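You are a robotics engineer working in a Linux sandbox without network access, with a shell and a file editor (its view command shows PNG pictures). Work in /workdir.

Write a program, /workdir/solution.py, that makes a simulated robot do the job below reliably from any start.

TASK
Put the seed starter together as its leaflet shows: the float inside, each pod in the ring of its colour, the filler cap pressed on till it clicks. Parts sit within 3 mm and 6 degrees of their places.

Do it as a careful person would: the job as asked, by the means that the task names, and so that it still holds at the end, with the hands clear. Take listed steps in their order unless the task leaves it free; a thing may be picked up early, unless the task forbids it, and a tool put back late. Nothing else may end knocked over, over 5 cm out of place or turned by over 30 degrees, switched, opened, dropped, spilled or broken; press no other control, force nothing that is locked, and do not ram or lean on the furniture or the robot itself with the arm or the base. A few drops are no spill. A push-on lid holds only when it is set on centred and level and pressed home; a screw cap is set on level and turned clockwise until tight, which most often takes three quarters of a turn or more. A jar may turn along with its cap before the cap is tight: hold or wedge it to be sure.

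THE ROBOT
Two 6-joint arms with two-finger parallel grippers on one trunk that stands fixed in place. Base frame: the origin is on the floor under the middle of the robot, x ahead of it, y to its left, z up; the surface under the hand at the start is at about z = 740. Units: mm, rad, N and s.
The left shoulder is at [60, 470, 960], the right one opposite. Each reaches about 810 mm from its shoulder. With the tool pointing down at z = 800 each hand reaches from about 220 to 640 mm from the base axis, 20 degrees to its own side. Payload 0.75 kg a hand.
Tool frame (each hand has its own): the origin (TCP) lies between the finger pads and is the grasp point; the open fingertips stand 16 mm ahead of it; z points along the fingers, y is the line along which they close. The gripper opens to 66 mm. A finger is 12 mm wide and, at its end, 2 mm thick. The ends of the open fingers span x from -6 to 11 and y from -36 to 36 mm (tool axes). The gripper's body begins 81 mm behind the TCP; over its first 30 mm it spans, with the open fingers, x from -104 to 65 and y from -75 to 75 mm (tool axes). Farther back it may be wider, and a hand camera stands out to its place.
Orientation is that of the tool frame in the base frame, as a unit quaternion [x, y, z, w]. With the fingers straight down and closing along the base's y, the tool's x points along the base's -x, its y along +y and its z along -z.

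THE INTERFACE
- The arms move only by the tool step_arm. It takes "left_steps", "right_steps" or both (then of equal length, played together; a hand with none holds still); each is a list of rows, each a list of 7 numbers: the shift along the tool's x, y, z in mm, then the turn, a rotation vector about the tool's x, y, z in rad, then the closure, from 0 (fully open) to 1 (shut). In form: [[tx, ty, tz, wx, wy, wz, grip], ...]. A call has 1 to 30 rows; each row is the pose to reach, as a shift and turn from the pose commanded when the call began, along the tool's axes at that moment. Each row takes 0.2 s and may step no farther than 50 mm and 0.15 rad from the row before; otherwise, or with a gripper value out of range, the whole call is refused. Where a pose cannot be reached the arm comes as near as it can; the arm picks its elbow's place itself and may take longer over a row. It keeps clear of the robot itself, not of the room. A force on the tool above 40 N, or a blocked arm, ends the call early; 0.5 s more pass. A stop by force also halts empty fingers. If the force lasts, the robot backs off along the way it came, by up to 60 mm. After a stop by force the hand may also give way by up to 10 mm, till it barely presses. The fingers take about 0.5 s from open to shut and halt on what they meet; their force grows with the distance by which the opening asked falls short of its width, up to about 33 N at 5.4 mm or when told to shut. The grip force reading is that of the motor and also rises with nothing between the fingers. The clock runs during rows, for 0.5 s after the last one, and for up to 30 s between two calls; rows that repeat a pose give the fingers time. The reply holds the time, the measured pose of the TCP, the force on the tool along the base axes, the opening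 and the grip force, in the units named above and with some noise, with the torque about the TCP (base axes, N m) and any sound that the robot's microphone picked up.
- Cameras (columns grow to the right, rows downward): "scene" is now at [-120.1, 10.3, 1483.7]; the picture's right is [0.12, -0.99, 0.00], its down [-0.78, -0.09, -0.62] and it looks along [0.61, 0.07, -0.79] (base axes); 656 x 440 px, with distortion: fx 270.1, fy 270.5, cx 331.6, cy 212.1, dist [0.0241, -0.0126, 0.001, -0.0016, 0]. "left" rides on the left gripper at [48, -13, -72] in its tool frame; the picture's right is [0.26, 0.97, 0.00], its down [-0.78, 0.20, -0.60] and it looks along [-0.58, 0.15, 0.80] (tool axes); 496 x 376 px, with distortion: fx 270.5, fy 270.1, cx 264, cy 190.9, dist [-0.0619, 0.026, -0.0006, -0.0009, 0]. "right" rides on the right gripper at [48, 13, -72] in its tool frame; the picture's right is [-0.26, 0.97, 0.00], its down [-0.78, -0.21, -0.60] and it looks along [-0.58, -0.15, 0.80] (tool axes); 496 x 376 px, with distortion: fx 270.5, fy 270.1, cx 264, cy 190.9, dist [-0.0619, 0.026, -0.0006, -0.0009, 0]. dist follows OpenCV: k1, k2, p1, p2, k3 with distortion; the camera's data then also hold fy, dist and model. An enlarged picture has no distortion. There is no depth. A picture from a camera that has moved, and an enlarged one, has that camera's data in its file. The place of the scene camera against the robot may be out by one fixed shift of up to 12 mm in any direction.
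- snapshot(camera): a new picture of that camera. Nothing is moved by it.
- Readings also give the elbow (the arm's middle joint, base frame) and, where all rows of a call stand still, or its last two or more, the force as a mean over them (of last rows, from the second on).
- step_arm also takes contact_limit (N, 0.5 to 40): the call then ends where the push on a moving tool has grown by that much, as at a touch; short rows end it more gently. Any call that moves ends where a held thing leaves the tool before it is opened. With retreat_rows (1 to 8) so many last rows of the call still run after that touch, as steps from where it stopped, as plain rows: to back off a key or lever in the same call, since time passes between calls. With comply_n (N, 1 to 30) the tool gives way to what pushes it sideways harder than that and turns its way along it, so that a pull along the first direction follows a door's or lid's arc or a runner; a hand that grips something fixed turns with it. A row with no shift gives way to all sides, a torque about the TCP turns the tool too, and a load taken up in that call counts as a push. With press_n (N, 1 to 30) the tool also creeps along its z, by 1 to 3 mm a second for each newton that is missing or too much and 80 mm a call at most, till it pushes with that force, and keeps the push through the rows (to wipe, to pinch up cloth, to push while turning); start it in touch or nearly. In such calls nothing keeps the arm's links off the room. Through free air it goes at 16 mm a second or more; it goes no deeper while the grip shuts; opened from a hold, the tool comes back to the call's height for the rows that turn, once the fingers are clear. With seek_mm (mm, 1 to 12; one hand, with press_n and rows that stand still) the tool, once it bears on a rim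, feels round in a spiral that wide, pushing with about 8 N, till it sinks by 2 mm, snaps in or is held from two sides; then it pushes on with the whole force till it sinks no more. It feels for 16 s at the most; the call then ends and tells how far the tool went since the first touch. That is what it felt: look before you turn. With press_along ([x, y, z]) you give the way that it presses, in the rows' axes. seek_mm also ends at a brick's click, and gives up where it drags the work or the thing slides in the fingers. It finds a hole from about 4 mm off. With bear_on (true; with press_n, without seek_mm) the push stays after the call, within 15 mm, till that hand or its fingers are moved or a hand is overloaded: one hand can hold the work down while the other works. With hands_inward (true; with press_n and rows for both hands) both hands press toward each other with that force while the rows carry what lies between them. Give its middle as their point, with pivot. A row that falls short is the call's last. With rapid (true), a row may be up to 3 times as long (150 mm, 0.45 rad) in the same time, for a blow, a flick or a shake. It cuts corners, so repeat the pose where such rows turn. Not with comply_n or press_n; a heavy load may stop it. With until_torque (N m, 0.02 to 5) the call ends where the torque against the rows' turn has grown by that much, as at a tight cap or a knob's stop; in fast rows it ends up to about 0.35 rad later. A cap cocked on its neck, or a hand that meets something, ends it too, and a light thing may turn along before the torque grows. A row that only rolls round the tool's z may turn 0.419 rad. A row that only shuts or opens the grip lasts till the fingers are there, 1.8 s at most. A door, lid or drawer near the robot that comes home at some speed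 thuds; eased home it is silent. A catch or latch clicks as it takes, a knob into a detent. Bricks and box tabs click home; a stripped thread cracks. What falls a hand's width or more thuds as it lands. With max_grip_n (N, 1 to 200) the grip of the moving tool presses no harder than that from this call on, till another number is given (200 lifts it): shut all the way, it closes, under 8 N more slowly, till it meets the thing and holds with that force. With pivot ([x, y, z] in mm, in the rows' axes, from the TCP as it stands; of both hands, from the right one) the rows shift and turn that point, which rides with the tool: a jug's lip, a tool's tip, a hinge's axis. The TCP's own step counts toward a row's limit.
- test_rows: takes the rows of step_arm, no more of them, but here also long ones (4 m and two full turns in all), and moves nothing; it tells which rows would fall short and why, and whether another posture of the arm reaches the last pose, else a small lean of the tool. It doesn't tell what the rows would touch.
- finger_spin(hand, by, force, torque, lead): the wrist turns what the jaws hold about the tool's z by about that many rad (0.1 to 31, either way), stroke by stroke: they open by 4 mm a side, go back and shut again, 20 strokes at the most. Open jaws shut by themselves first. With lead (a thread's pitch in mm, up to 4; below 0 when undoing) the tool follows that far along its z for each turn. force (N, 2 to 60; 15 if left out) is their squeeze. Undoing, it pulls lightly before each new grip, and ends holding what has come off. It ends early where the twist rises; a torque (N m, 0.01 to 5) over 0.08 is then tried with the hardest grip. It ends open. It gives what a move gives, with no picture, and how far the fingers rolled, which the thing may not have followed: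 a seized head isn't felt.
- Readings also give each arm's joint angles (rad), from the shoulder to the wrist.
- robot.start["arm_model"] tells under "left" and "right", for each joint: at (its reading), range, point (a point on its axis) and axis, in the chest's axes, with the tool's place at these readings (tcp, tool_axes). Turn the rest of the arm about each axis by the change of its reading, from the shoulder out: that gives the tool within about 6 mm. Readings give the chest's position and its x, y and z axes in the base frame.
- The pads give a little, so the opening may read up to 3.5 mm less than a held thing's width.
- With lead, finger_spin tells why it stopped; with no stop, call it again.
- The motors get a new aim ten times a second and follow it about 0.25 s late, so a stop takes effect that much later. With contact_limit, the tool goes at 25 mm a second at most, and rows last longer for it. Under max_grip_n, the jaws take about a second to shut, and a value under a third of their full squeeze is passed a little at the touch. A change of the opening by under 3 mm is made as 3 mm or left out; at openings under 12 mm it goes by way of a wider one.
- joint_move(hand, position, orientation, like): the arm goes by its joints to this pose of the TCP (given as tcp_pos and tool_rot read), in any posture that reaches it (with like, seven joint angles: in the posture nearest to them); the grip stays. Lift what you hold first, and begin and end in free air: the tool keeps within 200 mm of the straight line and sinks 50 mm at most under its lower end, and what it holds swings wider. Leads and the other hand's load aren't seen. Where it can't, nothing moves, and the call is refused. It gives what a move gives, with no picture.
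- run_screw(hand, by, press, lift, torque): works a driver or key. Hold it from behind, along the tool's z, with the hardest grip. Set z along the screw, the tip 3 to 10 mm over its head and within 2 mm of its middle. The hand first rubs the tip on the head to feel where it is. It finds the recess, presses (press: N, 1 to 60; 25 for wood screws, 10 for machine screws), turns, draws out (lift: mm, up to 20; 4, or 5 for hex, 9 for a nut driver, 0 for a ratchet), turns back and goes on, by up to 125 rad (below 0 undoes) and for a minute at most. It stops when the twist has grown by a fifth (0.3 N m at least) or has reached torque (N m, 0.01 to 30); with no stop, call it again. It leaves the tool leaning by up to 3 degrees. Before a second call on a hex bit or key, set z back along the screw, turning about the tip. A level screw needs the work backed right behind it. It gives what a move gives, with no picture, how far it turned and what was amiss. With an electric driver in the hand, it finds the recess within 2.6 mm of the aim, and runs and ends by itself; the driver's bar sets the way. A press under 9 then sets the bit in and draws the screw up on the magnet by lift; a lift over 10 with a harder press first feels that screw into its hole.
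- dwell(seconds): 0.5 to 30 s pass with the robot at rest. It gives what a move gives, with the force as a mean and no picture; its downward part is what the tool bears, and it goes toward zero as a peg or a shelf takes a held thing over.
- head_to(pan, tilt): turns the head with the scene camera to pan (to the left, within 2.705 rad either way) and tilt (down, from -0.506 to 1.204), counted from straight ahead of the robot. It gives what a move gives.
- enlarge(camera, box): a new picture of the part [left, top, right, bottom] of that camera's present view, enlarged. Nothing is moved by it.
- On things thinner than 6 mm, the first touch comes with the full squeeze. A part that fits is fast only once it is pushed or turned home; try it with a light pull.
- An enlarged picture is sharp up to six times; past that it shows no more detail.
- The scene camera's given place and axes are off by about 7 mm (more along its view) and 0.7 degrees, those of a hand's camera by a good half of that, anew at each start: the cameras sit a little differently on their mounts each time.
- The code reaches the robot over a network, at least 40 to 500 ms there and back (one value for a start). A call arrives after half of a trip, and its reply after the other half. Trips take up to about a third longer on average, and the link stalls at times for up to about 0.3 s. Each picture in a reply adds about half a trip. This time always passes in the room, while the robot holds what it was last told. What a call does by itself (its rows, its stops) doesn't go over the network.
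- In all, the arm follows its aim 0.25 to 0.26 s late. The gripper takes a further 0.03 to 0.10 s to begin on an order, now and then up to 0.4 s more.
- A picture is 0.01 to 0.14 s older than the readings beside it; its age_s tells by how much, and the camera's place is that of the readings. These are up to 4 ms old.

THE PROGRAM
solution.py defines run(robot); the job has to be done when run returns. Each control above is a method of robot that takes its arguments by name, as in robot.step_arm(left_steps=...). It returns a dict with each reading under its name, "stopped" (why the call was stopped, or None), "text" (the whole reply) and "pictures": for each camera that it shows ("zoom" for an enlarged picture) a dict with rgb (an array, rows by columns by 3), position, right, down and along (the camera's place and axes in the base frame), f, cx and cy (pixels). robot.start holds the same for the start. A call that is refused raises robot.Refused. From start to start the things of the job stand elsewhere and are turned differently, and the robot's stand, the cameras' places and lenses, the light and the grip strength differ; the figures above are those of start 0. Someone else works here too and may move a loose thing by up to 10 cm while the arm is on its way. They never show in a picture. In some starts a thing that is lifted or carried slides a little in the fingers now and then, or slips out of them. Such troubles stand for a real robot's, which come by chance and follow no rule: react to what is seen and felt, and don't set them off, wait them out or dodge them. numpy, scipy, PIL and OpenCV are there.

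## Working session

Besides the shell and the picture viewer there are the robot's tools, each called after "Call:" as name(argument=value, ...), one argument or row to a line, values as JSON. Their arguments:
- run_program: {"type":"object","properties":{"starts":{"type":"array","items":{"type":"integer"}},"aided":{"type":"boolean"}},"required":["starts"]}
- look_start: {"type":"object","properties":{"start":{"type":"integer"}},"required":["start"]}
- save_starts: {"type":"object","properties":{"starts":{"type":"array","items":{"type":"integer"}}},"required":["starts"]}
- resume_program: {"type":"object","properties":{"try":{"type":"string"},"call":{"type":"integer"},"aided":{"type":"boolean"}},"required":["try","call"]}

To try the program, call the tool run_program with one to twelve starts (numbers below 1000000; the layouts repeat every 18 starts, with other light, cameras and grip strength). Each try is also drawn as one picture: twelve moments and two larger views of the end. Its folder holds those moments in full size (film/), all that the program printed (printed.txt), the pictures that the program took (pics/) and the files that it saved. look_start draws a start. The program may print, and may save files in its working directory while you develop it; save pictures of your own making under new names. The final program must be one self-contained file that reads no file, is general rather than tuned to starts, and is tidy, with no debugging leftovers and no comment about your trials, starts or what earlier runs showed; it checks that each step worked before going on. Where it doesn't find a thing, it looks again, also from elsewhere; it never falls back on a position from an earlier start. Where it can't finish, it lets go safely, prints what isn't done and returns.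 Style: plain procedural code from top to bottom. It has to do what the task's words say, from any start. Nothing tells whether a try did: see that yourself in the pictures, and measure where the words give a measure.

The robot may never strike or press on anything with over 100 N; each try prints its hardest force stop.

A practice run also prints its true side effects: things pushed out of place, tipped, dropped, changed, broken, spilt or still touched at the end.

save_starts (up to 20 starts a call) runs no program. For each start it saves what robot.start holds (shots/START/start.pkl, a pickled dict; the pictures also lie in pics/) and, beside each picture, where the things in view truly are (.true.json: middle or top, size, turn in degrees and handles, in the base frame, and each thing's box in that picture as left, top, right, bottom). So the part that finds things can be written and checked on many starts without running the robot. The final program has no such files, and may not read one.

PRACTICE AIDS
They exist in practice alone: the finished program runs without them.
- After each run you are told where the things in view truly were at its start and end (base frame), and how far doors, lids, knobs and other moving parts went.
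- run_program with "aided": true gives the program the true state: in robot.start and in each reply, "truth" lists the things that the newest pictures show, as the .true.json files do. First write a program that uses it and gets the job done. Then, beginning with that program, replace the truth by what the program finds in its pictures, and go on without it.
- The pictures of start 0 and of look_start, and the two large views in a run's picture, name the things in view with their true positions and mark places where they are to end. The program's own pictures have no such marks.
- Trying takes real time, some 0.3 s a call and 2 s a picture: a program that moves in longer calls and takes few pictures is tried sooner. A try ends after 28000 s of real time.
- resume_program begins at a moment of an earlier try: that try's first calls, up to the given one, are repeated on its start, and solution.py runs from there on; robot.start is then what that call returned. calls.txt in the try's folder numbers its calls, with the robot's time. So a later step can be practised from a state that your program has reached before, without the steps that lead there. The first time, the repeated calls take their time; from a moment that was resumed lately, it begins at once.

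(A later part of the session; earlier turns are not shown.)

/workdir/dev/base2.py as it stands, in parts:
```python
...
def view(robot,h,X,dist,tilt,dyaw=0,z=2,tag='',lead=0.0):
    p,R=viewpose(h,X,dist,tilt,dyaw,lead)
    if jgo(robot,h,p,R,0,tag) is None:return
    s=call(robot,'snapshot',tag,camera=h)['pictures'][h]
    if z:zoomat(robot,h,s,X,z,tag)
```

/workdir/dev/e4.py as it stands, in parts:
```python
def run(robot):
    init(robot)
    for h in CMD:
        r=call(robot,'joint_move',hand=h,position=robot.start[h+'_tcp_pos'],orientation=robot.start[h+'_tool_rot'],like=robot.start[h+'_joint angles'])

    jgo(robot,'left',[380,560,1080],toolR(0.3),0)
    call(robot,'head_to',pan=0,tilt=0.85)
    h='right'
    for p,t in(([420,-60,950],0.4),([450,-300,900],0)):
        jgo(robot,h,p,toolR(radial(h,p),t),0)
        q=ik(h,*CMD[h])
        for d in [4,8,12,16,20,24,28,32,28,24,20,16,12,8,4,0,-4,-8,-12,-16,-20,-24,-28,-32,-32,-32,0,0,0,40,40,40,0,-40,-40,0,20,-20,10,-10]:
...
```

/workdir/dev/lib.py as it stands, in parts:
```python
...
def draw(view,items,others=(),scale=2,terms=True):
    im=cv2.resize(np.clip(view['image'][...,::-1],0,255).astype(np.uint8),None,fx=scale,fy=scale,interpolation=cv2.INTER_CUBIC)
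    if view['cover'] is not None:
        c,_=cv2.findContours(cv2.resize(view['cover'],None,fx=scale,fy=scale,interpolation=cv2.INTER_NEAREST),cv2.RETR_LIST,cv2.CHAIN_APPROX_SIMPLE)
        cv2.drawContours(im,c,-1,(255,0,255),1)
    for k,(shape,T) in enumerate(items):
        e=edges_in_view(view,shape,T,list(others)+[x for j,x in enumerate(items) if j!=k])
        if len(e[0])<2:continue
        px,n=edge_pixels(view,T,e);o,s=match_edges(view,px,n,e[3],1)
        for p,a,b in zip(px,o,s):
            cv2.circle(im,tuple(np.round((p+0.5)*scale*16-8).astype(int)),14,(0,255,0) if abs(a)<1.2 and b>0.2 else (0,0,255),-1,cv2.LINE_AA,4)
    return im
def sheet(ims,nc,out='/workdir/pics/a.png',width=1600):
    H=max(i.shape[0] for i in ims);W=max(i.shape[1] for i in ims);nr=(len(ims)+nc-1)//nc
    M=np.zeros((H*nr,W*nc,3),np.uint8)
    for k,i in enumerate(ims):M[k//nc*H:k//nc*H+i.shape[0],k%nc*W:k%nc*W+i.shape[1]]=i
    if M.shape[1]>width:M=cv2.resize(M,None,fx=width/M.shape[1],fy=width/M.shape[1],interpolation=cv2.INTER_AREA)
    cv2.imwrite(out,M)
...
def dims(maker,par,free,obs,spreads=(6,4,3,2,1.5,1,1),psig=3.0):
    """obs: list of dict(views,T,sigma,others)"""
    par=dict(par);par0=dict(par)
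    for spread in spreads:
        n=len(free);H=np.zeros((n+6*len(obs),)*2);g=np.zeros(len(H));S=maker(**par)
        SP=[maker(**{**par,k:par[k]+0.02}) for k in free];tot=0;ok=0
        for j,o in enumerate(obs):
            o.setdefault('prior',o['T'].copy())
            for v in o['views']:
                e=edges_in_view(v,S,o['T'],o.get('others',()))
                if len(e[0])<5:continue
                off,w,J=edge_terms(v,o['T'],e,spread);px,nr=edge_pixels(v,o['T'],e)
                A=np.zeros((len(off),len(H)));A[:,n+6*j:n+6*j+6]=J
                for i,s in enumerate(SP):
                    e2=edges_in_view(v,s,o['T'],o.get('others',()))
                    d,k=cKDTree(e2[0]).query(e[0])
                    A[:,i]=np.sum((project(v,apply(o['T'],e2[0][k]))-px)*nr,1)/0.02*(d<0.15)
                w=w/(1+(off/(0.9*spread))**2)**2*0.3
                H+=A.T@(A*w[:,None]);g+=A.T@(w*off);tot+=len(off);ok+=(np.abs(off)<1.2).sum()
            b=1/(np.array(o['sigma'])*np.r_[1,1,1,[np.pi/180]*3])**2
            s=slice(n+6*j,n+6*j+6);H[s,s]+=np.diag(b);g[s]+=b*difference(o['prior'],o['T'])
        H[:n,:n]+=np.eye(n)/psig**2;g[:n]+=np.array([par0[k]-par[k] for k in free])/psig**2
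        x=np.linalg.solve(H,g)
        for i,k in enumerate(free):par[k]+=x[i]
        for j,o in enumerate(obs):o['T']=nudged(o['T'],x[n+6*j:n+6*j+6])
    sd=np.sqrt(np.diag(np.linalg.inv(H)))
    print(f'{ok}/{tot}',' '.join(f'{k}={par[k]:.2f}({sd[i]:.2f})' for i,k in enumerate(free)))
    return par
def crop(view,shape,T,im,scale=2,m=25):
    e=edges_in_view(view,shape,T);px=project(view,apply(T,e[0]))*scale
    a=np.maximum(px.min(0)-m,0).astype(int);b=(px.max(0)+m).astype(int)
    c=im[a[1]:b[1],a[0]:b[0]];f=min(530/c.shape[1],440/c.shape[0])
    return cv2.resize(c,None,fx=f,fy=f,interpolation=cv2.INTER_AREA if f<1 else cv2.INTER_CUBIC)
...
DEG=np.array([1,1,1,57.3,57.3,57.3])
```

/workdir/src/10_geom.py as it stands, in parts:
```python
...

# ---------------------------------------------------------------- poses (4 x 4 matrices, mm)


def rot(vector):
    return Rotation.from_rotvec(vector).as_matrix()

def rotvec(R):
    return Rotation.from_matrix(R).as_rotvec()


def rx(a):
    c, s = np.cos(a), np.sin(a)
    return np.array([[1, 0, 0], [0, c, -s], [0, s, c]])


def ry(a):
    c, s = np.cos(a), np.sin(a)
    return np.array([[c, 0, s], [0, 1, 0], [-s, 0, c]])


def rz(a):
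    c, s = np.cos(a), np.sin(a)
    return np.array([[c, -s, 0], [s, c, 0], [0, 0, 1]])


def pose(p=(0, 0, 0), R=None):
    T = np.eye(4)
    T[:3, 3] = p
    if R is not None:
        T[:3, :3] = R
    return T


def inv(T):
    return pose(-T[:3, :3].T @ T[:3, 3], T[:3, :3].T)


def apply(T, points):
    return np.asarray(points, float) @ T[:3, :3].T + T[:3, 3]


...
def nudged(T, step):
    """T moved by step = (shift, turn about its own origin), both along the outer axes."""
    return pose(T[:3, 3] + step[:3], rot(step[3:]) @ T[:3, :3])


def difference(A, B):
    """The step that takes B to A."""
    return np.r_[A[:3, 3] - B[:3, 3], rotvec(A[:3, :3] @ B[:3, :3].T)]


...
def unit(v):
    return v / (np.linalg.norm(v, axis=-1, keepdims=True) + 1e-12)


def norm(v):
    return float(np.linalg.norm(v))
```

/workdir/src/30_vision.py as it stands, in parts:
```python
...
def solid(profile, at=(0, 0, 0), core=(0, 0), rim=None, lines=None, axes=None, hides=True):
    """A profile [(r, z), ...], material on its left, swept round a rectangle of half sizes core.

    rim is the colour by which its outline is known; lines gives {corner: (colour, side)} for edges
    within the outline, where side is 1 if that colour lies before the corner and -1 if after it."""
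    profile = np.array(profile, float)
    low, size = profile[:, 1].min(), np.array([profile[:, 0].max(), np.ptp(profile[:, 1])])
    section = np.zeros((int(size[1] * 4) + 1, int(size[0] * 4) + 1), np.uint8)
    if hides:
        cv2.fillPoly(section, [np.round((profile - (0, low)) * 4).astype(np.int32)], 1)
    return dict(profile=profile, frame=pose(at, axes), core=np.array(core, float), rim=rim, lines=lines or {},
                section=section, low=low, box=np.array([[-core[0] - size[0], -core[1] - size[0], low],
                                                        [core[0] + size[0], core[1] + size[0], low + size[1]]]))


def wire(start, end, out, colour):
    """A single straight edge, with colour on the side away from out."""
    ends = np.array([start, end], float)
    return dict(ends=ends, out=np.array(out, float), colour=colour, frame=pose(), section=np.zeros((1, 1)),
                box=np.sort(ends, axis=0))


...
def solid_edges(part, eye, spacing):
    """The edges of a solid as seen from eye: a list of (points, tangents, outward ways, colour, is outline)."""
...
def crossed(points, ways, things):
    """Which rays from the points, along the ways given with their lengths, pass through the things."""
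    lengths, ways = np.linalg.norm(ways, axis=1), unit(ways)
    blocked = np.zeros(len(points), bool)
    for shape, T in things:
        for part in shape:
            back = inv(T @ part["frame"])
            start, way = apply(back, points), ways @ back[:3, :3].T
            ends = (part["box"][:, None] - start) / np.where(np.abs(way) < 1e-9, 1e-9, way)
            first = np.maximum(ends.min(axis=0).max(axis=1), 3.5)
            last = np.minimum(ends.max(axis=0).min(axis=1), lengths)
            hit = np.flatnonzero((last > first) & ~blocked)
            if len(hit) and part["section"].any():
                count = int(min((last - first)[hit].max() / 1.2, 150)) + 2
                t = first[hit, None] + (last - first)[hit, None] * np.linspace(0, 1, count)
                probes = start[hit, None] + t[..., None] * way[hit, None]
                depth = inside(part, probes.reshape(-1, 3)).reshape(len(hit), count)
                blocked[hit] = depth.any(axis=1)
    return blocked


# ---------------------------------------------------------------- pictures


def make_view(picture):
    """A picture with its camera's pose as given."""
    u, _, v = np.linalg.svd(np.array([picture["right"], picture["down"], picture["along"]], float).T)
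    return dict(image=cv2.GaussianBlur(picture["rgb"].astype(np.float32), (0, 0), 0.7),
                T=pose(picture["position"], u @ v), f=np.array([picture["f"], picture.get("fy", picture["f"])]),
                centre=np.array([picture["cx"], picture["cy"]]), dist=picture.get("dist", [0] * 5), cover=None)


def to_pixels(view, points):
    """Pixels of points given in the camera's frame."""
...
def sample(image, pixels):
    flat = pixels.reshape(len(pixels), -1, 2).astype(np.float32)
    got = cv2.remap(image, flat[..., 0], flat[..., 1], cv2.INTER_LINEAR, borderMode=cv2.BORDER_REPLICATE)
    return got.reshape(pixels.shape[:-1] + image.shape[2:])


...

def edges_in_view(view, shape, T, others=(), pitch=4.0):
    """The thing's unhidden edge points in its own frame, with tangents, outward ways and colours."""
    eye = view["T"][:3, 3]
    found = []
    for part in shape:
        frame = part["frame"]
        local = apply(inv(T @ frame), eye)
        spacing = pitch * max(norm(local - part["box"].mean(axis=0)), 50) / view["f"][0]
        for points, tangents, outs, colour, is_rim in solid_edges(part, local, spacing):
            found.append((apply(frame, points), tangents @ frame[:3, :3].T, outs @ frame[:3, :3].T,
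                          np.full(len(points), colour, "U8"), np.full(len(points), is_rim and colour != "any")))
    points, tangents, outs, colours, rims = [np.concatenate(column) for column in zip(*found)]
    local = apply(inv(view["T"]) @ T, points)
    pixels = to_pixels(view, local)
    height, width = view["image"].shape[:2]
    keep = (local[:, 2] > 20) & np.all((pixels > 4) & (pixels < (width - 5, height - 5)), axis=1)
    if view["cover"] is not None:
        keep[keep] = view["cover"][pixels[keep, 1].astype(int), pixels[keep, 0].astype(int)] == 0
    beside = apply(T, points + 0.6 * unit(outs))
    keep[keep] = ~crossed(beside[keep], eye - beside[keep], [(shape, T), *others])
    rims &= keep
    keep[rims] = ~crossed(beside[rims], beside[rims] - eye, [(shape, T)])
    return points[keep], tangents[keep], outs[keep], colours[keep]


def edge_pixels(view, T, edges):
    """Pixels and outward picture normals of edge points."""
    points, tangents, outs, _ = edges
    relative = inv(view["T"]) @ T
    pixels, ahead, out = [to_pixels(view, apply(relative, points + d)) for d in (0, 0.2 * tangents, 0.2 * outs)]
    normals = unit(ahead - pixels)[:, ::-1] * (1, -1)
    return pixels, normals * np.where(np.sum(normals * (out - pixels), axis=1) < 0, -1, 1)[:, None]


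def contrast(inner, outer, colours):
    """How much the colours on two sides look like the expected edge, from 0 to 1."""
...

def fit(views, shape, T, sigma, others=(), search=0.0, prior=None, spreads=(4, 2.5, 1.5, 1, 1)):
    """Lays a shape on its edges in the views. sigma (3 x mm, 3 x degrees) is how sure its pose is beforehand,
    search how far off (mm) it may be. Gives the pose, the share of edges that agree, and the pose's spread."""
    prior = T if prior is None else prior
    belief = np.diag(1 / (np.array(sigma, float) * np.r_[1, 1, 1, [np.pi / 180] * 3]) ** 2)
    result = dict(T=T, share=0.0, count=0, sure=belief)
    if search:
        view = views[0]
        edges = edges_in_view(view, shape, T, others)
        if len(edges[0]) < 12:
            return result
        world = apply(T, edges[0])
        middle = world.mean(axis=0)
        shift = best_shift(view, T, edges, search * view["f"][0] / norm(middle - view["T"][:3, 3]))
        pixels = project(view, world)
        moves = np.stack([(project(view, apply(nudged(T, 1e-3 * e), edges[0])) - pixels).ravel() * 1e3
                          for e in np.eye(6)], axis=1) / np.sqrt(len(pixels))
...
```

View /workdir/pics/a.png

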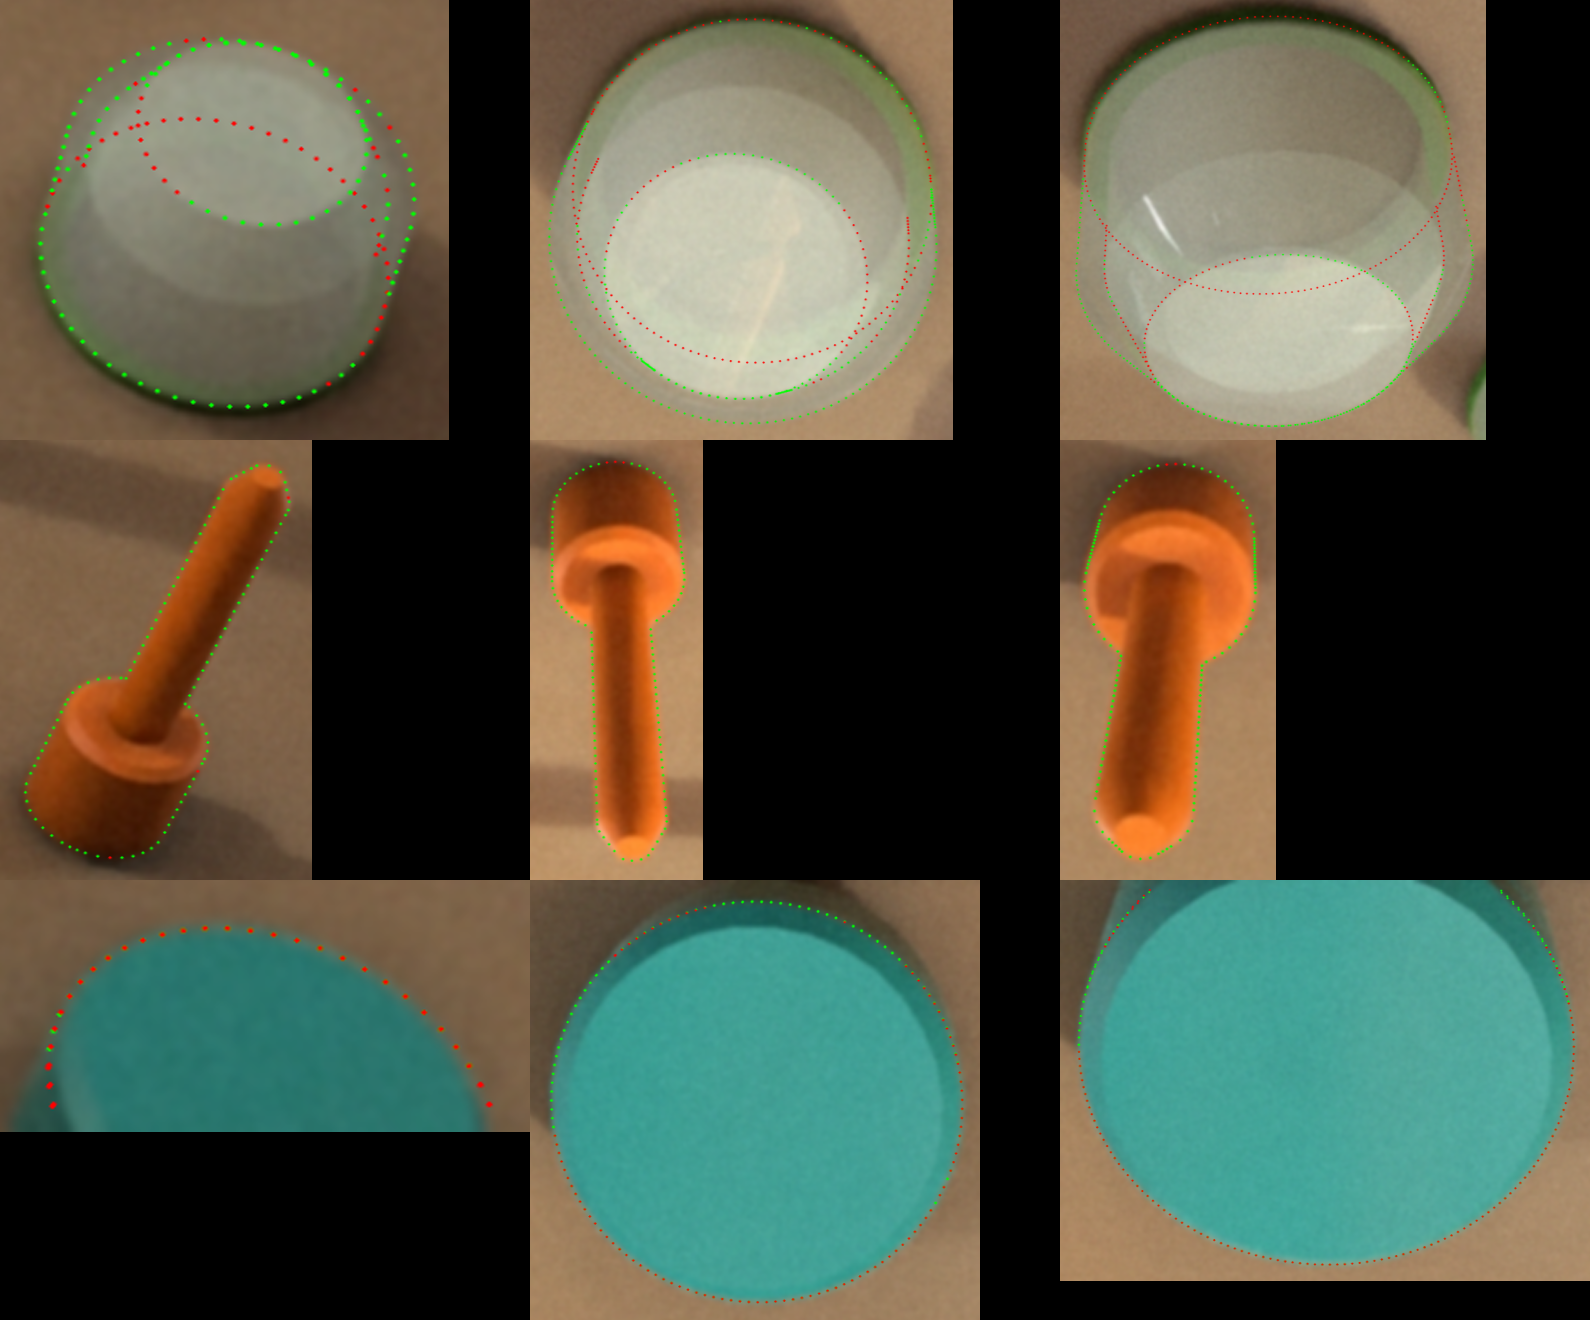

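```bash
cd /workdir; cat > src/20_arm.py <<'E'

# ---------------------------------------------------------------- the arms

HANDS = ("left", "right")
SHOULDER = {"left": np.array([60.0, 470, 960]), "right": np.array([60.0, -470, 960])}
UPPER_ARM, FOREARM, HAND = np.array([59.55, 0, 300]), 300.0, 199.7
WRIST_TO_TOOL = np.array([[0, 0, 1.0], [0, 1, 0], [-1, 0, 0]])
JOINT_LAG = np.array([[-2, 4, 2, -2, -5, -2], [3, 27, 18, 2, 6, 2]]) * 1e-3  # reading less command: rising, falling
JOINT_JUMP = np.array([2.5, 3, 3.5, 3, 3.5, 3]) * 1e-3  # how far a sticking joint lands from its aim
ARM = {}


def forward(hand, q):
    upper = rz(q[0]) @ ry(q[1])
    fore = upper @ ry(q[2] - np.pi / 2)
    wrist = fore @ rx(q[3]) @ ry(q[4]) @ rx(q[5])
    return pose(SHOULDER[hand] + upper @ UPPER_ARM + fore[:, 0] * FOREARM + wrist[:, 0] * HAND, wrist @ WRIST_TO_TOOL)


def backward(hand, T):
    """The joint angles for a tool pose as it would be read, and the wrist's distance from the shoulder."""
    wrist = T[:3, 3] - T[:3, 2] * HAND - SHOULDER[hand]
    upper, stretch = norm(UPPER_ARM), norm(wrist)
    d = np.clip(stretch, 100, upper + FOREARM - 1)
    waist, rise = np.arctan2(wrist[1], wrist[0]), np.arctan2(wrist[2], np.hypot(wrist[0], wrist[1]))
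    shoulder = np.arctan2(UPPER_ARM[2], UPPER_ARM[0]) - rise \
        - np.arccos((upper ** 2 + d * d - FOREARM ** 2) / (2 * upper * d))
    pitch = np.arccos((FOREARM ** 2 + d * d - upper ** 2) / (2 * FOREARM * d)) - rise
    M = (rz(waist) @ ry(pitch)).T @ T[:3, :3] @ WRIST_TO_TOOL.T
    return np.array([waist, shoulder, pitch + np.pi / 2 - shoulder, np.arctan2(M[1, 0], -M[2, 0]),
                     np.arccos(np.clip(M[0, 0], -1, 1)), np.arctan2(M[0, 1], M[0, 2])]), stretch


def true_pose(hand, read):
    return pose(read[:3, 3] + ARM[hand]["shift"], read[:3, :3] @ ARM[hand]["twist"])


def tool(hand):
    """Where the tool truly is, by its reading and the error that the cameras last showed."""
    return true_pose(hand, ARM[hand]["read"])


def joints(hand, T):
    return backward(hand, pose(T[:3, 3] - ARM[hand]["shift"], T[:3, :3] @ ARM[hand]["twist"].T))


def strain(hand, T):
    """How awkward a true tool pose is for the arm; from 1 on it is not used."""
    q, stretch = joints(hand, T)
    return max((stretch - 500) / 94, (0.6 - q[4]) / 0.42, (q[4] - 1.6) / 0.45, (0.25 - q[1]) / 0.23,
               (q[2] - 2.3) / 0.6, (abs(q[3]) - 0.4) / 1.0, (abs(q[5]) - 1.5) / 1.3, (abs(q[0]) - 1.3) / 0.4, 0)


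def take_in(reply):
    for hand in HANDS:
        arm = ARM[hand]
        q = np.array(reply[hand + "_joint angles"])[[0, 1, 3, 4, 5, 6]]
        arm["q"] = q * ([-1, 1, 1, -1, 1, -1] if hand == "left" else 1)
        arm["read"] = pose(reply[hand + "_tcp_pos"], forward(hand, arm["q"])[:3, :3])
        arm["gap"] = reply[hand + "_finger_gap"]
        arm["force"] = np.array(reply[hand + "_contact_force"])
    return reply


def take_command(robot, hand, reply):
    """Makes the commanded pose known: it becomes the one that the reply reads."""
    take_in(reply)
    ARM[hand]["command"] = ARM[hand]["read"]
    ARM[hand]["grip"] = float(np.clip(1 - ARM[hand]["gap"] / 66, 0, 1))
    return take_in(robot.joint_move(hand=hand, position=reply[hand + "_tcp_pos"],
                                    orientation=reply[hand + "_tool_rot"], like=reply[hand + "_joint angles"]))


def play(robot, hand, commands, **options):
    """Sends commanded poses as rows. Gives the reason of a stop, or None."""
    arm = ARM[hand]
    poses = [arm["command"]]
    for T in commands:
        start, step = poses[-1], difference(T, poses[-1])
        count = int(max(norm(step[:3]) / 48, norm(step[3:]) / 0.14)) + 1
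        poses += [nudged(start, step * (k + 1) / count) for k in range(count)]
    arm["heard"] = ""
    for first in range(1, len(poses), 30):
        chunk = [inv(arm["command"]) @ T for T in poses[first:first + 30]]
        rows = [[*map(float, T[:3, 3]), *map(float, rotvec(T[:3, :3])), arm["grip"]] for T in chunk]
        reply = take_in(robot.step_arm(**{hand + "_steps": rows}, **options))
        arm["heard"] += reply["text"]
        arm["command"] = arm["read"] if reply["stopped"] else poses[first:first + 30][-1]
        if reply["stopped"]:
            return reply["stopped"]
    return None


def follow(robot, hand, path, **options):
    """Goes through joint angles, commanding each joint ahead by what its friction will hold it back."""
    arm = ARM[hand]
    last, lag = arm["q"], arm["q"] - backward(hand, arm["command"])[0]
    lag = np.clip(lag, arm["lag"][0] - 0.01, arm["lag"][1] + 0.01)
    commands, run = [], np.zeros(6)
    for q in path:
        move = q - last
        lag += np.clip(np.where(move > 0, *arm["lag"]) - lag, -6 * np.abs(move), 6 * np.abs(move))
        run = np.where(run * move >= 0, run, 0) + move
        commands.append(forward(hand, q - lag))
        last = q
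    stopped = play(robot, hand, commands, **options)
    if not stopped and arm["free"]:
        miss = np.clip(arm["q"] - last, -0.01, 0.01)
        arm["lag"] += 0.25 * miss * np.array([run > 0.015, run < -0.015])
    return stopped


def eased(count):
    s = np.arange(1, count + 1) / count
    return 0.35 * s + 0.65 * s * s * (3 - 2 * s)


def glide(robot, hand, goal, pace=20.0, **options):
    """Takes the tool straight to a true pose, by about pace mm a row."""
    start = tool(hand)
    step = difference(goal, start)
    count = int(max(norm(step[:3]), 300 * norm(step[3:])) / pace) + 2
    return follow(robot, hand, [joints(hand, nudged(start, step * s))[0] for s in eased(count)], **options)


def settle(robot, hand, goal, tip, leeway, tries=8):
    """Brings the point tip of the tool to within leeway (3 x mm, 3 x degrees) of its place in the goal pose.
    The joints move in small jumps, so each try moves only those of them that promise the best result."""
    arm = ARM[hand]
    scale = np.array(leeway, float) * DEGREES
    for attempt in range(tries + 1):
        miss = difference(goal @ pose(tip), tool(hand) @ pose(tip)) / scale
        if max(norm(miss[:2]), *np.abs(miss[2:])) < 1 or attempt == tries:
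            return attempt < tries
        here = forward(hand, arm["q"]) @ pose(tip)
        effect = np.stack([difference(forward(hand, arm["q"] + 1e-4 * e) @ pose(tip), here) / 1e-4 / scale
                           for e in np.eye(6)], axis=1)
        options = []
        for subset in range(1, 64):
            used = (subset >> np.arange(6)) & 1
            A = effect * used
            move = np.linalg.solve(A.T @ A + np.eye(6) * 100, A.T @ miss)
            options.append((np.sum((miss - A @ move) ** 2) + np.sum((A * JOINT_JUMP) ** 2), subset, move))
        move = min(options)[2]
        command = backward(hand, arm["command"])[0]
        slack = (arm["q"] - command - np.where(move > 0, *arm["lag"])) * np.sign(move)
        command += move + np.sign(move) * np.maximum(slack, 0) * (np.abs(move) > 5e-4)
        if play(robot, hand, [forward(hand, command)]):
            return False


def set_jaws(robot, hand, gap, force=200):
    """Opens the jaws to gap, or with gap 0 shuts them with that force."""
    ARM[hand]["grip"] = float(np.clip(1 - gap / 66, 0, 1))
    return play(robot, hand, [ARM[hand]["command"]] * (1 if gap else 3), max_grip_n=force)

E
python3 - <<'E'
import re
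s=open('/workdir/src/10_geom.py').read()
s=s.replace('''(4 x 4 matrices, mm)

''','''(4 x 4 matrices, mm)

DEGREES = np.r_[1, 1, 1, [np.pi / 180] * 3]

''')
open('/workdir/src/10_geom.py','w').write(s)
s=open('/workdir/src/30_vision.py').read()
a=s.index('def edges_in_view');b=s.index('def edge_pixels')
s=s[:a]+'''def edges_in_view(view, group, T, others=(), pitch=4.0):
    """The unhidden edge points of a group [(shape, pose), ...] that stands at T, in the group's frame, with
    their tangents, outward ways and colours."""
    eye, to_camera = apply(inv(T), view["T"][:3, 3]), inv(view["T"]) @ T
    height, width = view["image"].shape[:2]
    found = [(np.zeros((0, 3)),) * 3 + (np.zeros(0, "U8"),)]
    for shape, place in group:
        for part in shape:
            frame = place @ part["frame"]
            middle = apply(to_camera @ frame, part["box"].mean(axis=0))
            size = norm(np.ptp(part["box"], axis=0)) / 2
            off = np.abs(to_pixels(view, middle) - (width / 2, height / 2)) - (width / 2, height / 2)
            if middle[2] < -size or (middle[2] > size and off.max() > 1.5 * size * view["f"][0] / (middle[2] - size)):
                continue
            spacing = pitch * max(norm(middle), 50) / view["f"][0]
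            pieces = [(apply(frame, points), tangents @ frame[:3, :3].T, outs @ frame[:3, :3].T,
                       np.full(len(points), colour, "U8"), np.full(len(points), is_rim and colour != "any"))
                      for points, tangents, outs, colour, is_rim in solid_edges(part, apply(inv(frame), eye), spacing)]
            if pieces:
                points, tangents, outs, colours, rims = [np.concatenate(column) for column in zip(*pieces)]
                beside = (points + 0.6 * unit(outs))[rims]
                rims[rims] = crossed(beside, beside - eye, [(shape, place)])
                found.append((points[~rims], tangents[~rims], outs[~rims], colours[~rims]))
    points, tangents, outs, colours = [np.concatenate(column) for column in zip(*found)]
    local = apply(to_camera, points)
    pixels = to_pixels(view, local)
    keep = (local[:, 2] > 20) & np.all((pixels > 4) & (pixels < (width - 5, height - 5)), axis=1)
    if view["cover"] is not None:
        keep[keep] = view["cover"][pixels[keep, 1].astype(int), pixels[keep, 0].astype(int)] == 0
    beside = (points + 0.6 * unit(outs))[keep]
    keep[keep] = ~crossed(beside, eye - beside, [*group, *[(shape, inv(T) @ place) for shape, place in others]])
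    return points[keep], tangents[keep], outs[keep], colours[keep]


'''+s[b:]
s=s.replace('''    for shape, T in things:
        for part in shape:
''','''    for shape, T in things if len(points) else []:
        for part in [part for part in shape if part["hides"]]:
''').replace('if len(hit) and part["section"].any():','if len(hit):')
s=s.replace('''    if hides:
        cv2.fillPoly(section''','''    cv2.fillPoly(section''').replace('''section=section, low=low, box=np.array([[-core[0] - size[0], -core[1] - size[0], low],
                                                        [core[0] + size[0], core[1] + size[0], low + size[1]]]))''','''hides=hides, section=section, low=low,
                box=np.array([[*(-size[0] - np.array(core)), low], [*(size[0] + np.array(core)), low + size[1]]]))''')
s=s.replace('''frame=pose(), section=np.zeros((1, 1)),
                box''','''frame=pose(), hides=False,
                box''')
s=s.replace('def fit(views, shape, T, sigma, others=(), search=0.0, prior=None, spreads=(4, 2.5, 1.5, 1, 1)):','def fit(views, group, T, sigma, others=(), search=0.0, prior=None, axes=None, spreads=(4, 2.5, 1.5, 1, 1)):')
s=s.replace('''"""Lays a shape on its edges in the views. sigma (3 x mm, 3 x degrees) is how sure its pose is beforehand,
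    search how far off (mm) it may be. Gives the pose, the share of edges that agree, and the pose's spread."""''','''"""Lays a group on its edges in the views. sigma (3 x mm, 3 x degrees, along axes) is how sure its pose is
    beforehand, search how far off (mm) it may be. Gives the pose, and the share and count of agreeing edge points."""''')
s=s.replace('''    belief = np.diag(1 / (np.array(sigma, float) * np.r_[1, 1, 1, [np.pi / 180] * 3]) ** 2)
''','''    axes = np.kron(np.eye(2), np.eye(3) if axes is None else axes)
    belief = axes @ np.diag(1 / (np.array(sigma, float) * DEGREES) ** 2) @ axes.T
''').replace('edges_in_view(view, shape, T, others)','edges_in_view(view, group, T, others)')
open('/workdir/src/30_vision.py','w').write(s)
E
cat > src/40_parts.py <<'E'

# ---------------------------------------------------------------- the parts (origin under the middle, x to the back)

TABLE = 740.0
COLOURS = ("red", "yellow", "blue")
RINGS = [(x, y) for x in (42, -42) for y in (103, 37, -29)]
TRAY_HOLES = [(x, y) for x in (34, -34) for y in (95, 27, -41)]


def block(x, half, z, corner, bevel, rim=None, lines=None, hides=True):
    """A box with rounded upright corners and bevelled edges."""
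    profile = [(0, z[0]), (corner - bevel, z[0]), (corner, z[0] + bevel), (corner, z[1] - bevel),
               (corner - bevel, z[1]), (0, z[1])]
    return solid(profile, (x, 0, 0), (half[0] - corner, half[1] - corner), rim, lines, hides=hides)


def dark_patch(x, half, z):
    return solid([(0.2, z), (0.01, z)], (x, 0, 0.05), half, lines={1: ("light", 1)}, hides=False)


def shape_of(kind, colour=None):
    if kind == "tank":
        wall = [(0, 0), (8.5, 0), (8.5, 84.5), (8, 85), (4.8, 85), (4.8, 4), (0, 4)]
        ledge = [(0, 70), (0.1, 70), (0.1, 75), (0, 75)]
        guide = [(15.2, 4), (19.6, 4), (19.6, 23.6), (15.2, 23.6), (15.2, 4)]
        return [solid(wall, core=(76.5, 136.5), lines={3: ("light", -1), 4: ("light", 1)}),
                *[solid(ledge, (x, 0, 0), (1.9, 132), lines={2: ("light", -1)}) for x in (-79.4, 79.4)],
                solid(guide, (40, -100, 0), lines={2: ("light", -1), 3: ("light", 1)}),
                block(104, (19.5, 23.5), (0, 74.5), 3, 0.5, lines={4: ("light", -1)}),
                dark_patch(104, (8.7, 11.5), 74.5)]
    if kind == "deck":
        rings = [solid([(26.5, 6), (21, 6)], (x, y, 0.05), lines={0: (c, -1), 1: (c, 1)}, hides=False)
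                 for (x, y), c in zip(RINGS, colour or ["light"] * 6)]
        return [block(0, (80, 140), (0, 6), 6, 0.6, "dark"), block(0, (6, 25), (6, 28), 2, 1),
                solid([(12, 6), (16, 6), (16, 18), (12, 18), (12, 6)], (-38, -100, 0))] + rings
    if kind == "lamp":
        return [block(0, (25.2, 120), (0, 21), 5.5, 1.8, "light"), block(55, (40, 14), (2.5, 21), 5.5, 1.8, "light"),
                block(104, (18.2, 18.4), (0, 26), 5.5, 1.8, "light"), dark_patch(0, (6.1, 100.3), 21),
                dark_patch(104, (5.3, 8.2), 26)]
    if kind == "tray":
        return [block(0, (60.3, 130.3), (0, 24), 10, 0.8, lines={4: ("any", -1)})]
    if kind == "post":
        return [block(0, (8, 11), (0, 182), 0.3, 0.1, "any"),
                solid([(0, 182), (1.5, 182), (1.5, 203.5), (0.05, 206), (0, 206)], core=(3.5, 6.5), rim="any")]
    if kind == "pod":
        return [solid([(0, 0), (14, 0), (18.4, 46), (22, 46), (22, 59), (17.8, 59), (17.8, 64.6), (16.4, 66),
                       (14.8, 66), (0, 66)], rim=colour, lines={8: (colour, 1)})]
    if kind == "dome":
        return [solid([(0, 0), (21.5, 0), (21.5, 19), (18.5, 19), (14, 28.5), (0, 28.5)], rim="pale")]
    if kind == "cap":
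        return [solid([(0, 0), (20.5, 0), (20.5, 13), (18.5, 15), (0, 15)], rim="teal")]
    return [solid([(0, 0), (12.5, 0), (14, 1.5), (14, 25), (12.8, 26.5), (6, 26.5), (6, 94), (3, 100), (0, 100)],
                  rim="orange")]


# Rough bodies for keeping clear: (x, y, half length in x, in y, corner radius, bottom, top).
BULK = {
    "tank": [(0, 0, 85, 145, 8, 0, 85), (104, 0, 20, 24, 3, 0, 75)],
    "deck": [(0, 0, 80, 140, 6, 0, 6), (0, 0, 6, 25, 2, 6, 28), (-38, -100, 16, 16, 16, 6, 18)],
    "lamp": [(0, 0, 25, 120, 5, 0, 21), (55, 0, 40, 14, 5, 2, 21), (104, 0, 18, 18, 5, 0, 26)],
    "tray": [(0, 0, 60, 130, 10, 0, 24)],
    "post": [(0, 0, 8, 11, 0, 0, 206)],
    "pod": [(0, 0, 17, 17, 17, 0, 46), (0, 0, 22, 22, 22, 46, 59), (0, 0, 17, 17, 17, 59, 77)],
    "dome": [(0, 0, 21.5, 21.5, 21.5, 0, 20), (0, 0, 17, 17, 17, 20, 31)],
    "cap": [(0, 0, 20.5, 20.5, 20.5, 0, 15)],
    "float": [(0, 0, 14, 14, 14, 0, 27), (0, 0, 6, 6, 6, 27, 100)],
}


def finger_edges(gap):
    """The edges of both fingers that their camera sees, in the tool's frame."""
    edges = []
    for side in (-1, 1):
        front, back, root, knuckle = np.array([(9.3, 0.5, 17.7), (-0.85, 0, 17.1), (-20.2, 5.3, -36.6),
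                                               (17.5, 18.9, -24.5)]) * (1, side, 1) + (0, side * gap / 2, 0)
        edges += [wire(front, back, (0, -side, 1), "dark"), wire(back, root, (-1, -side, 0), "dark"),
                  wire(front, knuckle, (1, side, 1), "dark")]
    return edges


def gripper_pieces(gap):
    """Corners of the convex pieces of a gripper in the tool's frame: two fingers, then the body."""
    finger = np.array([(10, 0, 17.7), (-1.5, 0, 17.7), (10, 2.5, 16), (-1.5, 2.5, 16), (-25, 6, -50), (-22, 26, -50),
                       (20, 24, -35), (15, 6, -37), (24, 26, -47), (24, 7, -56), (24, 28, -56)], float)
    fingers = [finger * (1, side, 1) + (0, side * gap / 2, 0) for side in (-1, 1)]
    box = np.array([(x, y, z) for x in (0, 1) for y in (0, 1) for z in (0, 1)])
    return fingers + [low + box * np.subtract(high, low) for low, high in
                      [((-28, -gap / 2 - 30, -85), (28, gap / 2 + 30, -50)), ((-104, -75, -111), (65, 75, -81)),
                       ((30, -35, -110), (75, 35, -58)), ((-45, -45, -230), (45, 45, -111))]]

E
python3 - <<'E'
s=open('/workdir/src/30_vision.py').read()
s=s.replace('''- pictures

''','''- pictures

GAMMA = 1.6

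''')
open('/workdir/src/30_vision.py','w').write(s)
s=open('/workdir/dev/lib.py').read()
s=s.replace("e=edges_in_view(view,shape,T,list(others)","e=edges_in_view(view,[(shape,pose())],T,list(others)").replace("edges_in_view(v,S,","edges_in_view(v,[(S,pose())],").replace("edges_in_view(v,s,","edges_in_view(v,[(s,pose())],").replace("e=edges_in_view(view,shape,T);","e=edges_in_view(view,[(shape,pose())],T);")
open('/workdir/dev/lib.py','w').write(s)
E
cat > /tmp/f.py <<'E'
exec(open('/workdir/dev/lib.py').read())
import time
def hull_cover(view,pieces):
    cover=np.zeros(view['image'].shape[:2],np.uint8)
    for c in pieces:
        l=apply(inv(view['T']),c)
        cv2.fillConvexPoly(cover,cv2.convexHull(np.round(to_pixels(view,l)).astype(np.int32)),1)
    return cover
ims=[];t=time.time()
for s in range(18):
    d=pickle.load(open(f'shots/{s}/start.pkl','rb'))
    for h in HANDS:
        v=make_view(d['pictures'][h]);N=inv(pose(d[h+'_tcp_pos'],Rotation.from_quat(d[h+'_tool_rot']).as_matrix()))@v['T'];v['T']=N
        g=[(finger_edges(66),pose())]
        e=edges_in_view(v,g,pose())
        R=[fit([v],g,pose(p),[3,3,3,.4,.4,.4],search=5,prior=pose(),spreads=(8,5,3,2,1.5,1,1)) for p in [(0,0,0),*(3.5*np.eye(3)),*(-3.5*np.eye(3))]]
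        def score(r):
            px,n=edge_pixels(v,r['T'],e);return contrast(sample(v['image'],px-1.5*n),sample(v['image'],px+1.5*n),e[3]).mean()
        r=max(R,key=score)
        print(s,h[0],np.array([score(x) for x in R]),round(r['share'],2),difference(r['T'],pose())*DEG)
        if s in(0,5,11):
            v['T']=inv(r['T'])@N;v['cover']=hull_cover(v,gripper_pieces(66)[:2]);c=v['cover'];im=draw(v,[],scale=1);v['cover']=None
            ims.append(np.maximum(im,draw(v,[(finger_edges(66),pose())],scale=1)))
print(time.time()-t);sheet(ims,3)
E
python3 /tmp/f.py
```

```text
0 l [0.78 0.78 0.78 0.78 0.78 0.78 0.78] 0.97 [ 1.29  0.14  1.93 -0.06  0.01  0.42]
0 r [0.8  0.76 0.76 0.8  0.8  0.8  0.76] 1.0 [ 0.07 -0.87  5.26  0.26  0.16 -0.35]
1 l [0.75 0.75 0.75 0.75 0.75 0.75 0.75] 0.92 [-1.81 -1.91 -1.83 -0.07 -0.18 -0.81]
1 r [0.84 0.84 0.84 0.84 0.84 0.84 0.84] 0.99 [-0.26  2.1   2.3  -0.04  0.19 -0.13]
2 l [0.7  0.41 0.7  0.7  0.7  0.7  0.7 ] 0.91 [-3.55 -1.29 -1.9   0.44 -0.19  0.51]
2 r [0.83 0.58 0.83 0.83 0.83 0.58 0.83] 0.99 [-3.69  3.69  0.2  -0.35 -0.02 -0.02]
3 l [0.77 0.22 0.31 0.2  0.77 0.41 0.77] 0.92 [-7.16  3.44  0.12 -0.33 -0.27 -1.  ]
3 r [0.78 0.7  0.78 0.78 0.78 0.54 0.54] 0.93 [-5.66  3.79 -1.72  0.26 -0.15  1.06]
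4 l [0.78 0.78 0.78 0.78 0.78 0.78 0.78] 0.97 [ 1.15 -2.6   1.84  0.44 -0.4   0.51]
4 r [0.82 0.82 0.82 0.82 0.82 0.82 0.82] 0.98 [-0.48 -1.66 -3.29  0.11 -0.06  0.36]
5 l [0.8  0.59 0.59 0.8  0.8  0.76 0.59] 0.94 [-3.95 -4.    7.57  0.36 -0.32  0.25]
5 r [0.81 0.81 0.81 0.81 0.81 0.81 0.81] 0.98 [ 0.85  1.25 -0.92 -0.16  0.14  0.08]
6 l [0.73 0.56 0.73 0.73 0.73 0.39 0.73] 0.91 [-3.52  2.84 -2.03 -0.08 -0.02  0.26]
6 r [0.4  0.36 0.4  0.48 0.48 0.42 0.4 ] 0.54 [-2.59 -0.55  7.21  0.02  0.14  0.06]
7 l [0.8  0.52 0.8  0.8  0.8  0.75 0.8 ] 0.98 [-6.05 -0.43  0.26  0.06 -0.34  0.29]
7 r [0.79 0.79 0.79 0.79 0.79 0.79 0.79] 0.94 [-1.86  3.07 -1.63 -0.13  0.06 -0.03]
8 l [0.81 0.81 0.35 0.81 0.81 0.81 0.81] 0.99 [-0.34 -6.14 -3.34  0.14 -0.14  0.02]
8 r [0.82 0.82 0.82 0.82 0.82 0.82 0.82] 0.98 [ 0.72  2.46  1.73 -0.13 -0.36 -0.12]
9 l [0.56 0.75 0.56 0.56 0.54 0.54 0.55] 0.95 [ 8.25 -2.65 -6.6   0.29  0.01 -0.1 ]
9 r [0.79 0.74 0.79 0.79 0.79 0.37 0.74] 0.99 [-3.26  3.99  4.69 -0.49  0.22 -0.16]
10 l [0.82 0.82 0.37 0.82 0.82 0.82 0.82] 0.99 [ 0.66 -5.48 -5.6   0.51 -0.26 -0.03]
10 r [0.81 0.81 0.8  0.81 0.81 0.81 0.81] 0.98 [-0.09 -1.02 -1.4   0.3  -0.13 -0.4 ]
11 l [0.8 0.8 0.8 0.8 0.8 0.8 0.8] 0.98 [-1.93 -1.61  0.02 -0.13 -0.21  0.71]
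11 r [0.82 0.34 0.82 0.82 0.82 0.37 0.82] 0.98 [-3.7   2.85 -1.64 -0.21 -0.28 -0.56]
12 l [0.78 0.78 0.56 0.78 0.78 0.78 0.78] 0.96 [-3.12 -4.9   2.44  0.46 -0.45  0.23]
12 r [0.75 0.31 0.75 0.81 0.81 0.81 0.75] 0.99 [-5.2  -1.45  3.59  0.12  0.07 -0.3 ]
13 l [0.78 0.78 0.78 0.78 0.78 0.73 0.78] 0.98 [ 3.58  3.67 -2.74 -0.09 -0.26  0.04]
13 r [0.82 0.82 0.82 0.82 0.37 0.46 0.82] 1.0 [4.7  4.58 0.14 0.11 0.03 0.29]
14 l [0.81 0.81 0.81 0.81 0.81 0.81 0.81] 0.97 [-1.5   0.12  1.95 -0.03 -0.2  -0.01]
14 r [0.82 0.82 0.82 0.82 0.82 0.43 0.82] 0.99 [-2.1   2.95  0.59  0.13 -0.18 -0.21]
15 l [0.48 0.65 0.64 0.78 0.33 0.78 0.43] 0.98 [ 0.92 -7.    0.98  0.28 -0.24  0.13]
15 r [0.82 0.82 0.82 0.82 0.82 0.82 0.82] 0.99 [-0.62  1.36  0.96 -0.19  0.2  -0.39]
16 l [0.77 0.77 0.77 0.77 0.77 0.74 0.74] 0.97 [-0.7   0.13  5.58  0.07  0.06  0.04]
16 r [0.84 0.84 0.84 0.84 0.84 0.84 0.84] 0.98 [-2.67  0.95  1.17 -0.09  0.07 -0.23]
17 l [0.84 0.84 0.84 0.84 0.84 0.84 0.84] 0.99 [-1.75 -2.02  2.61  0.1  -0.16  0.07]
17 r [0.84 0.84 0.84 0.84 0.84 0.84 0.84] 1.0 [-0.25  1.6   1.85  0.1  -0.15  0.35]
11.615620136260986
```

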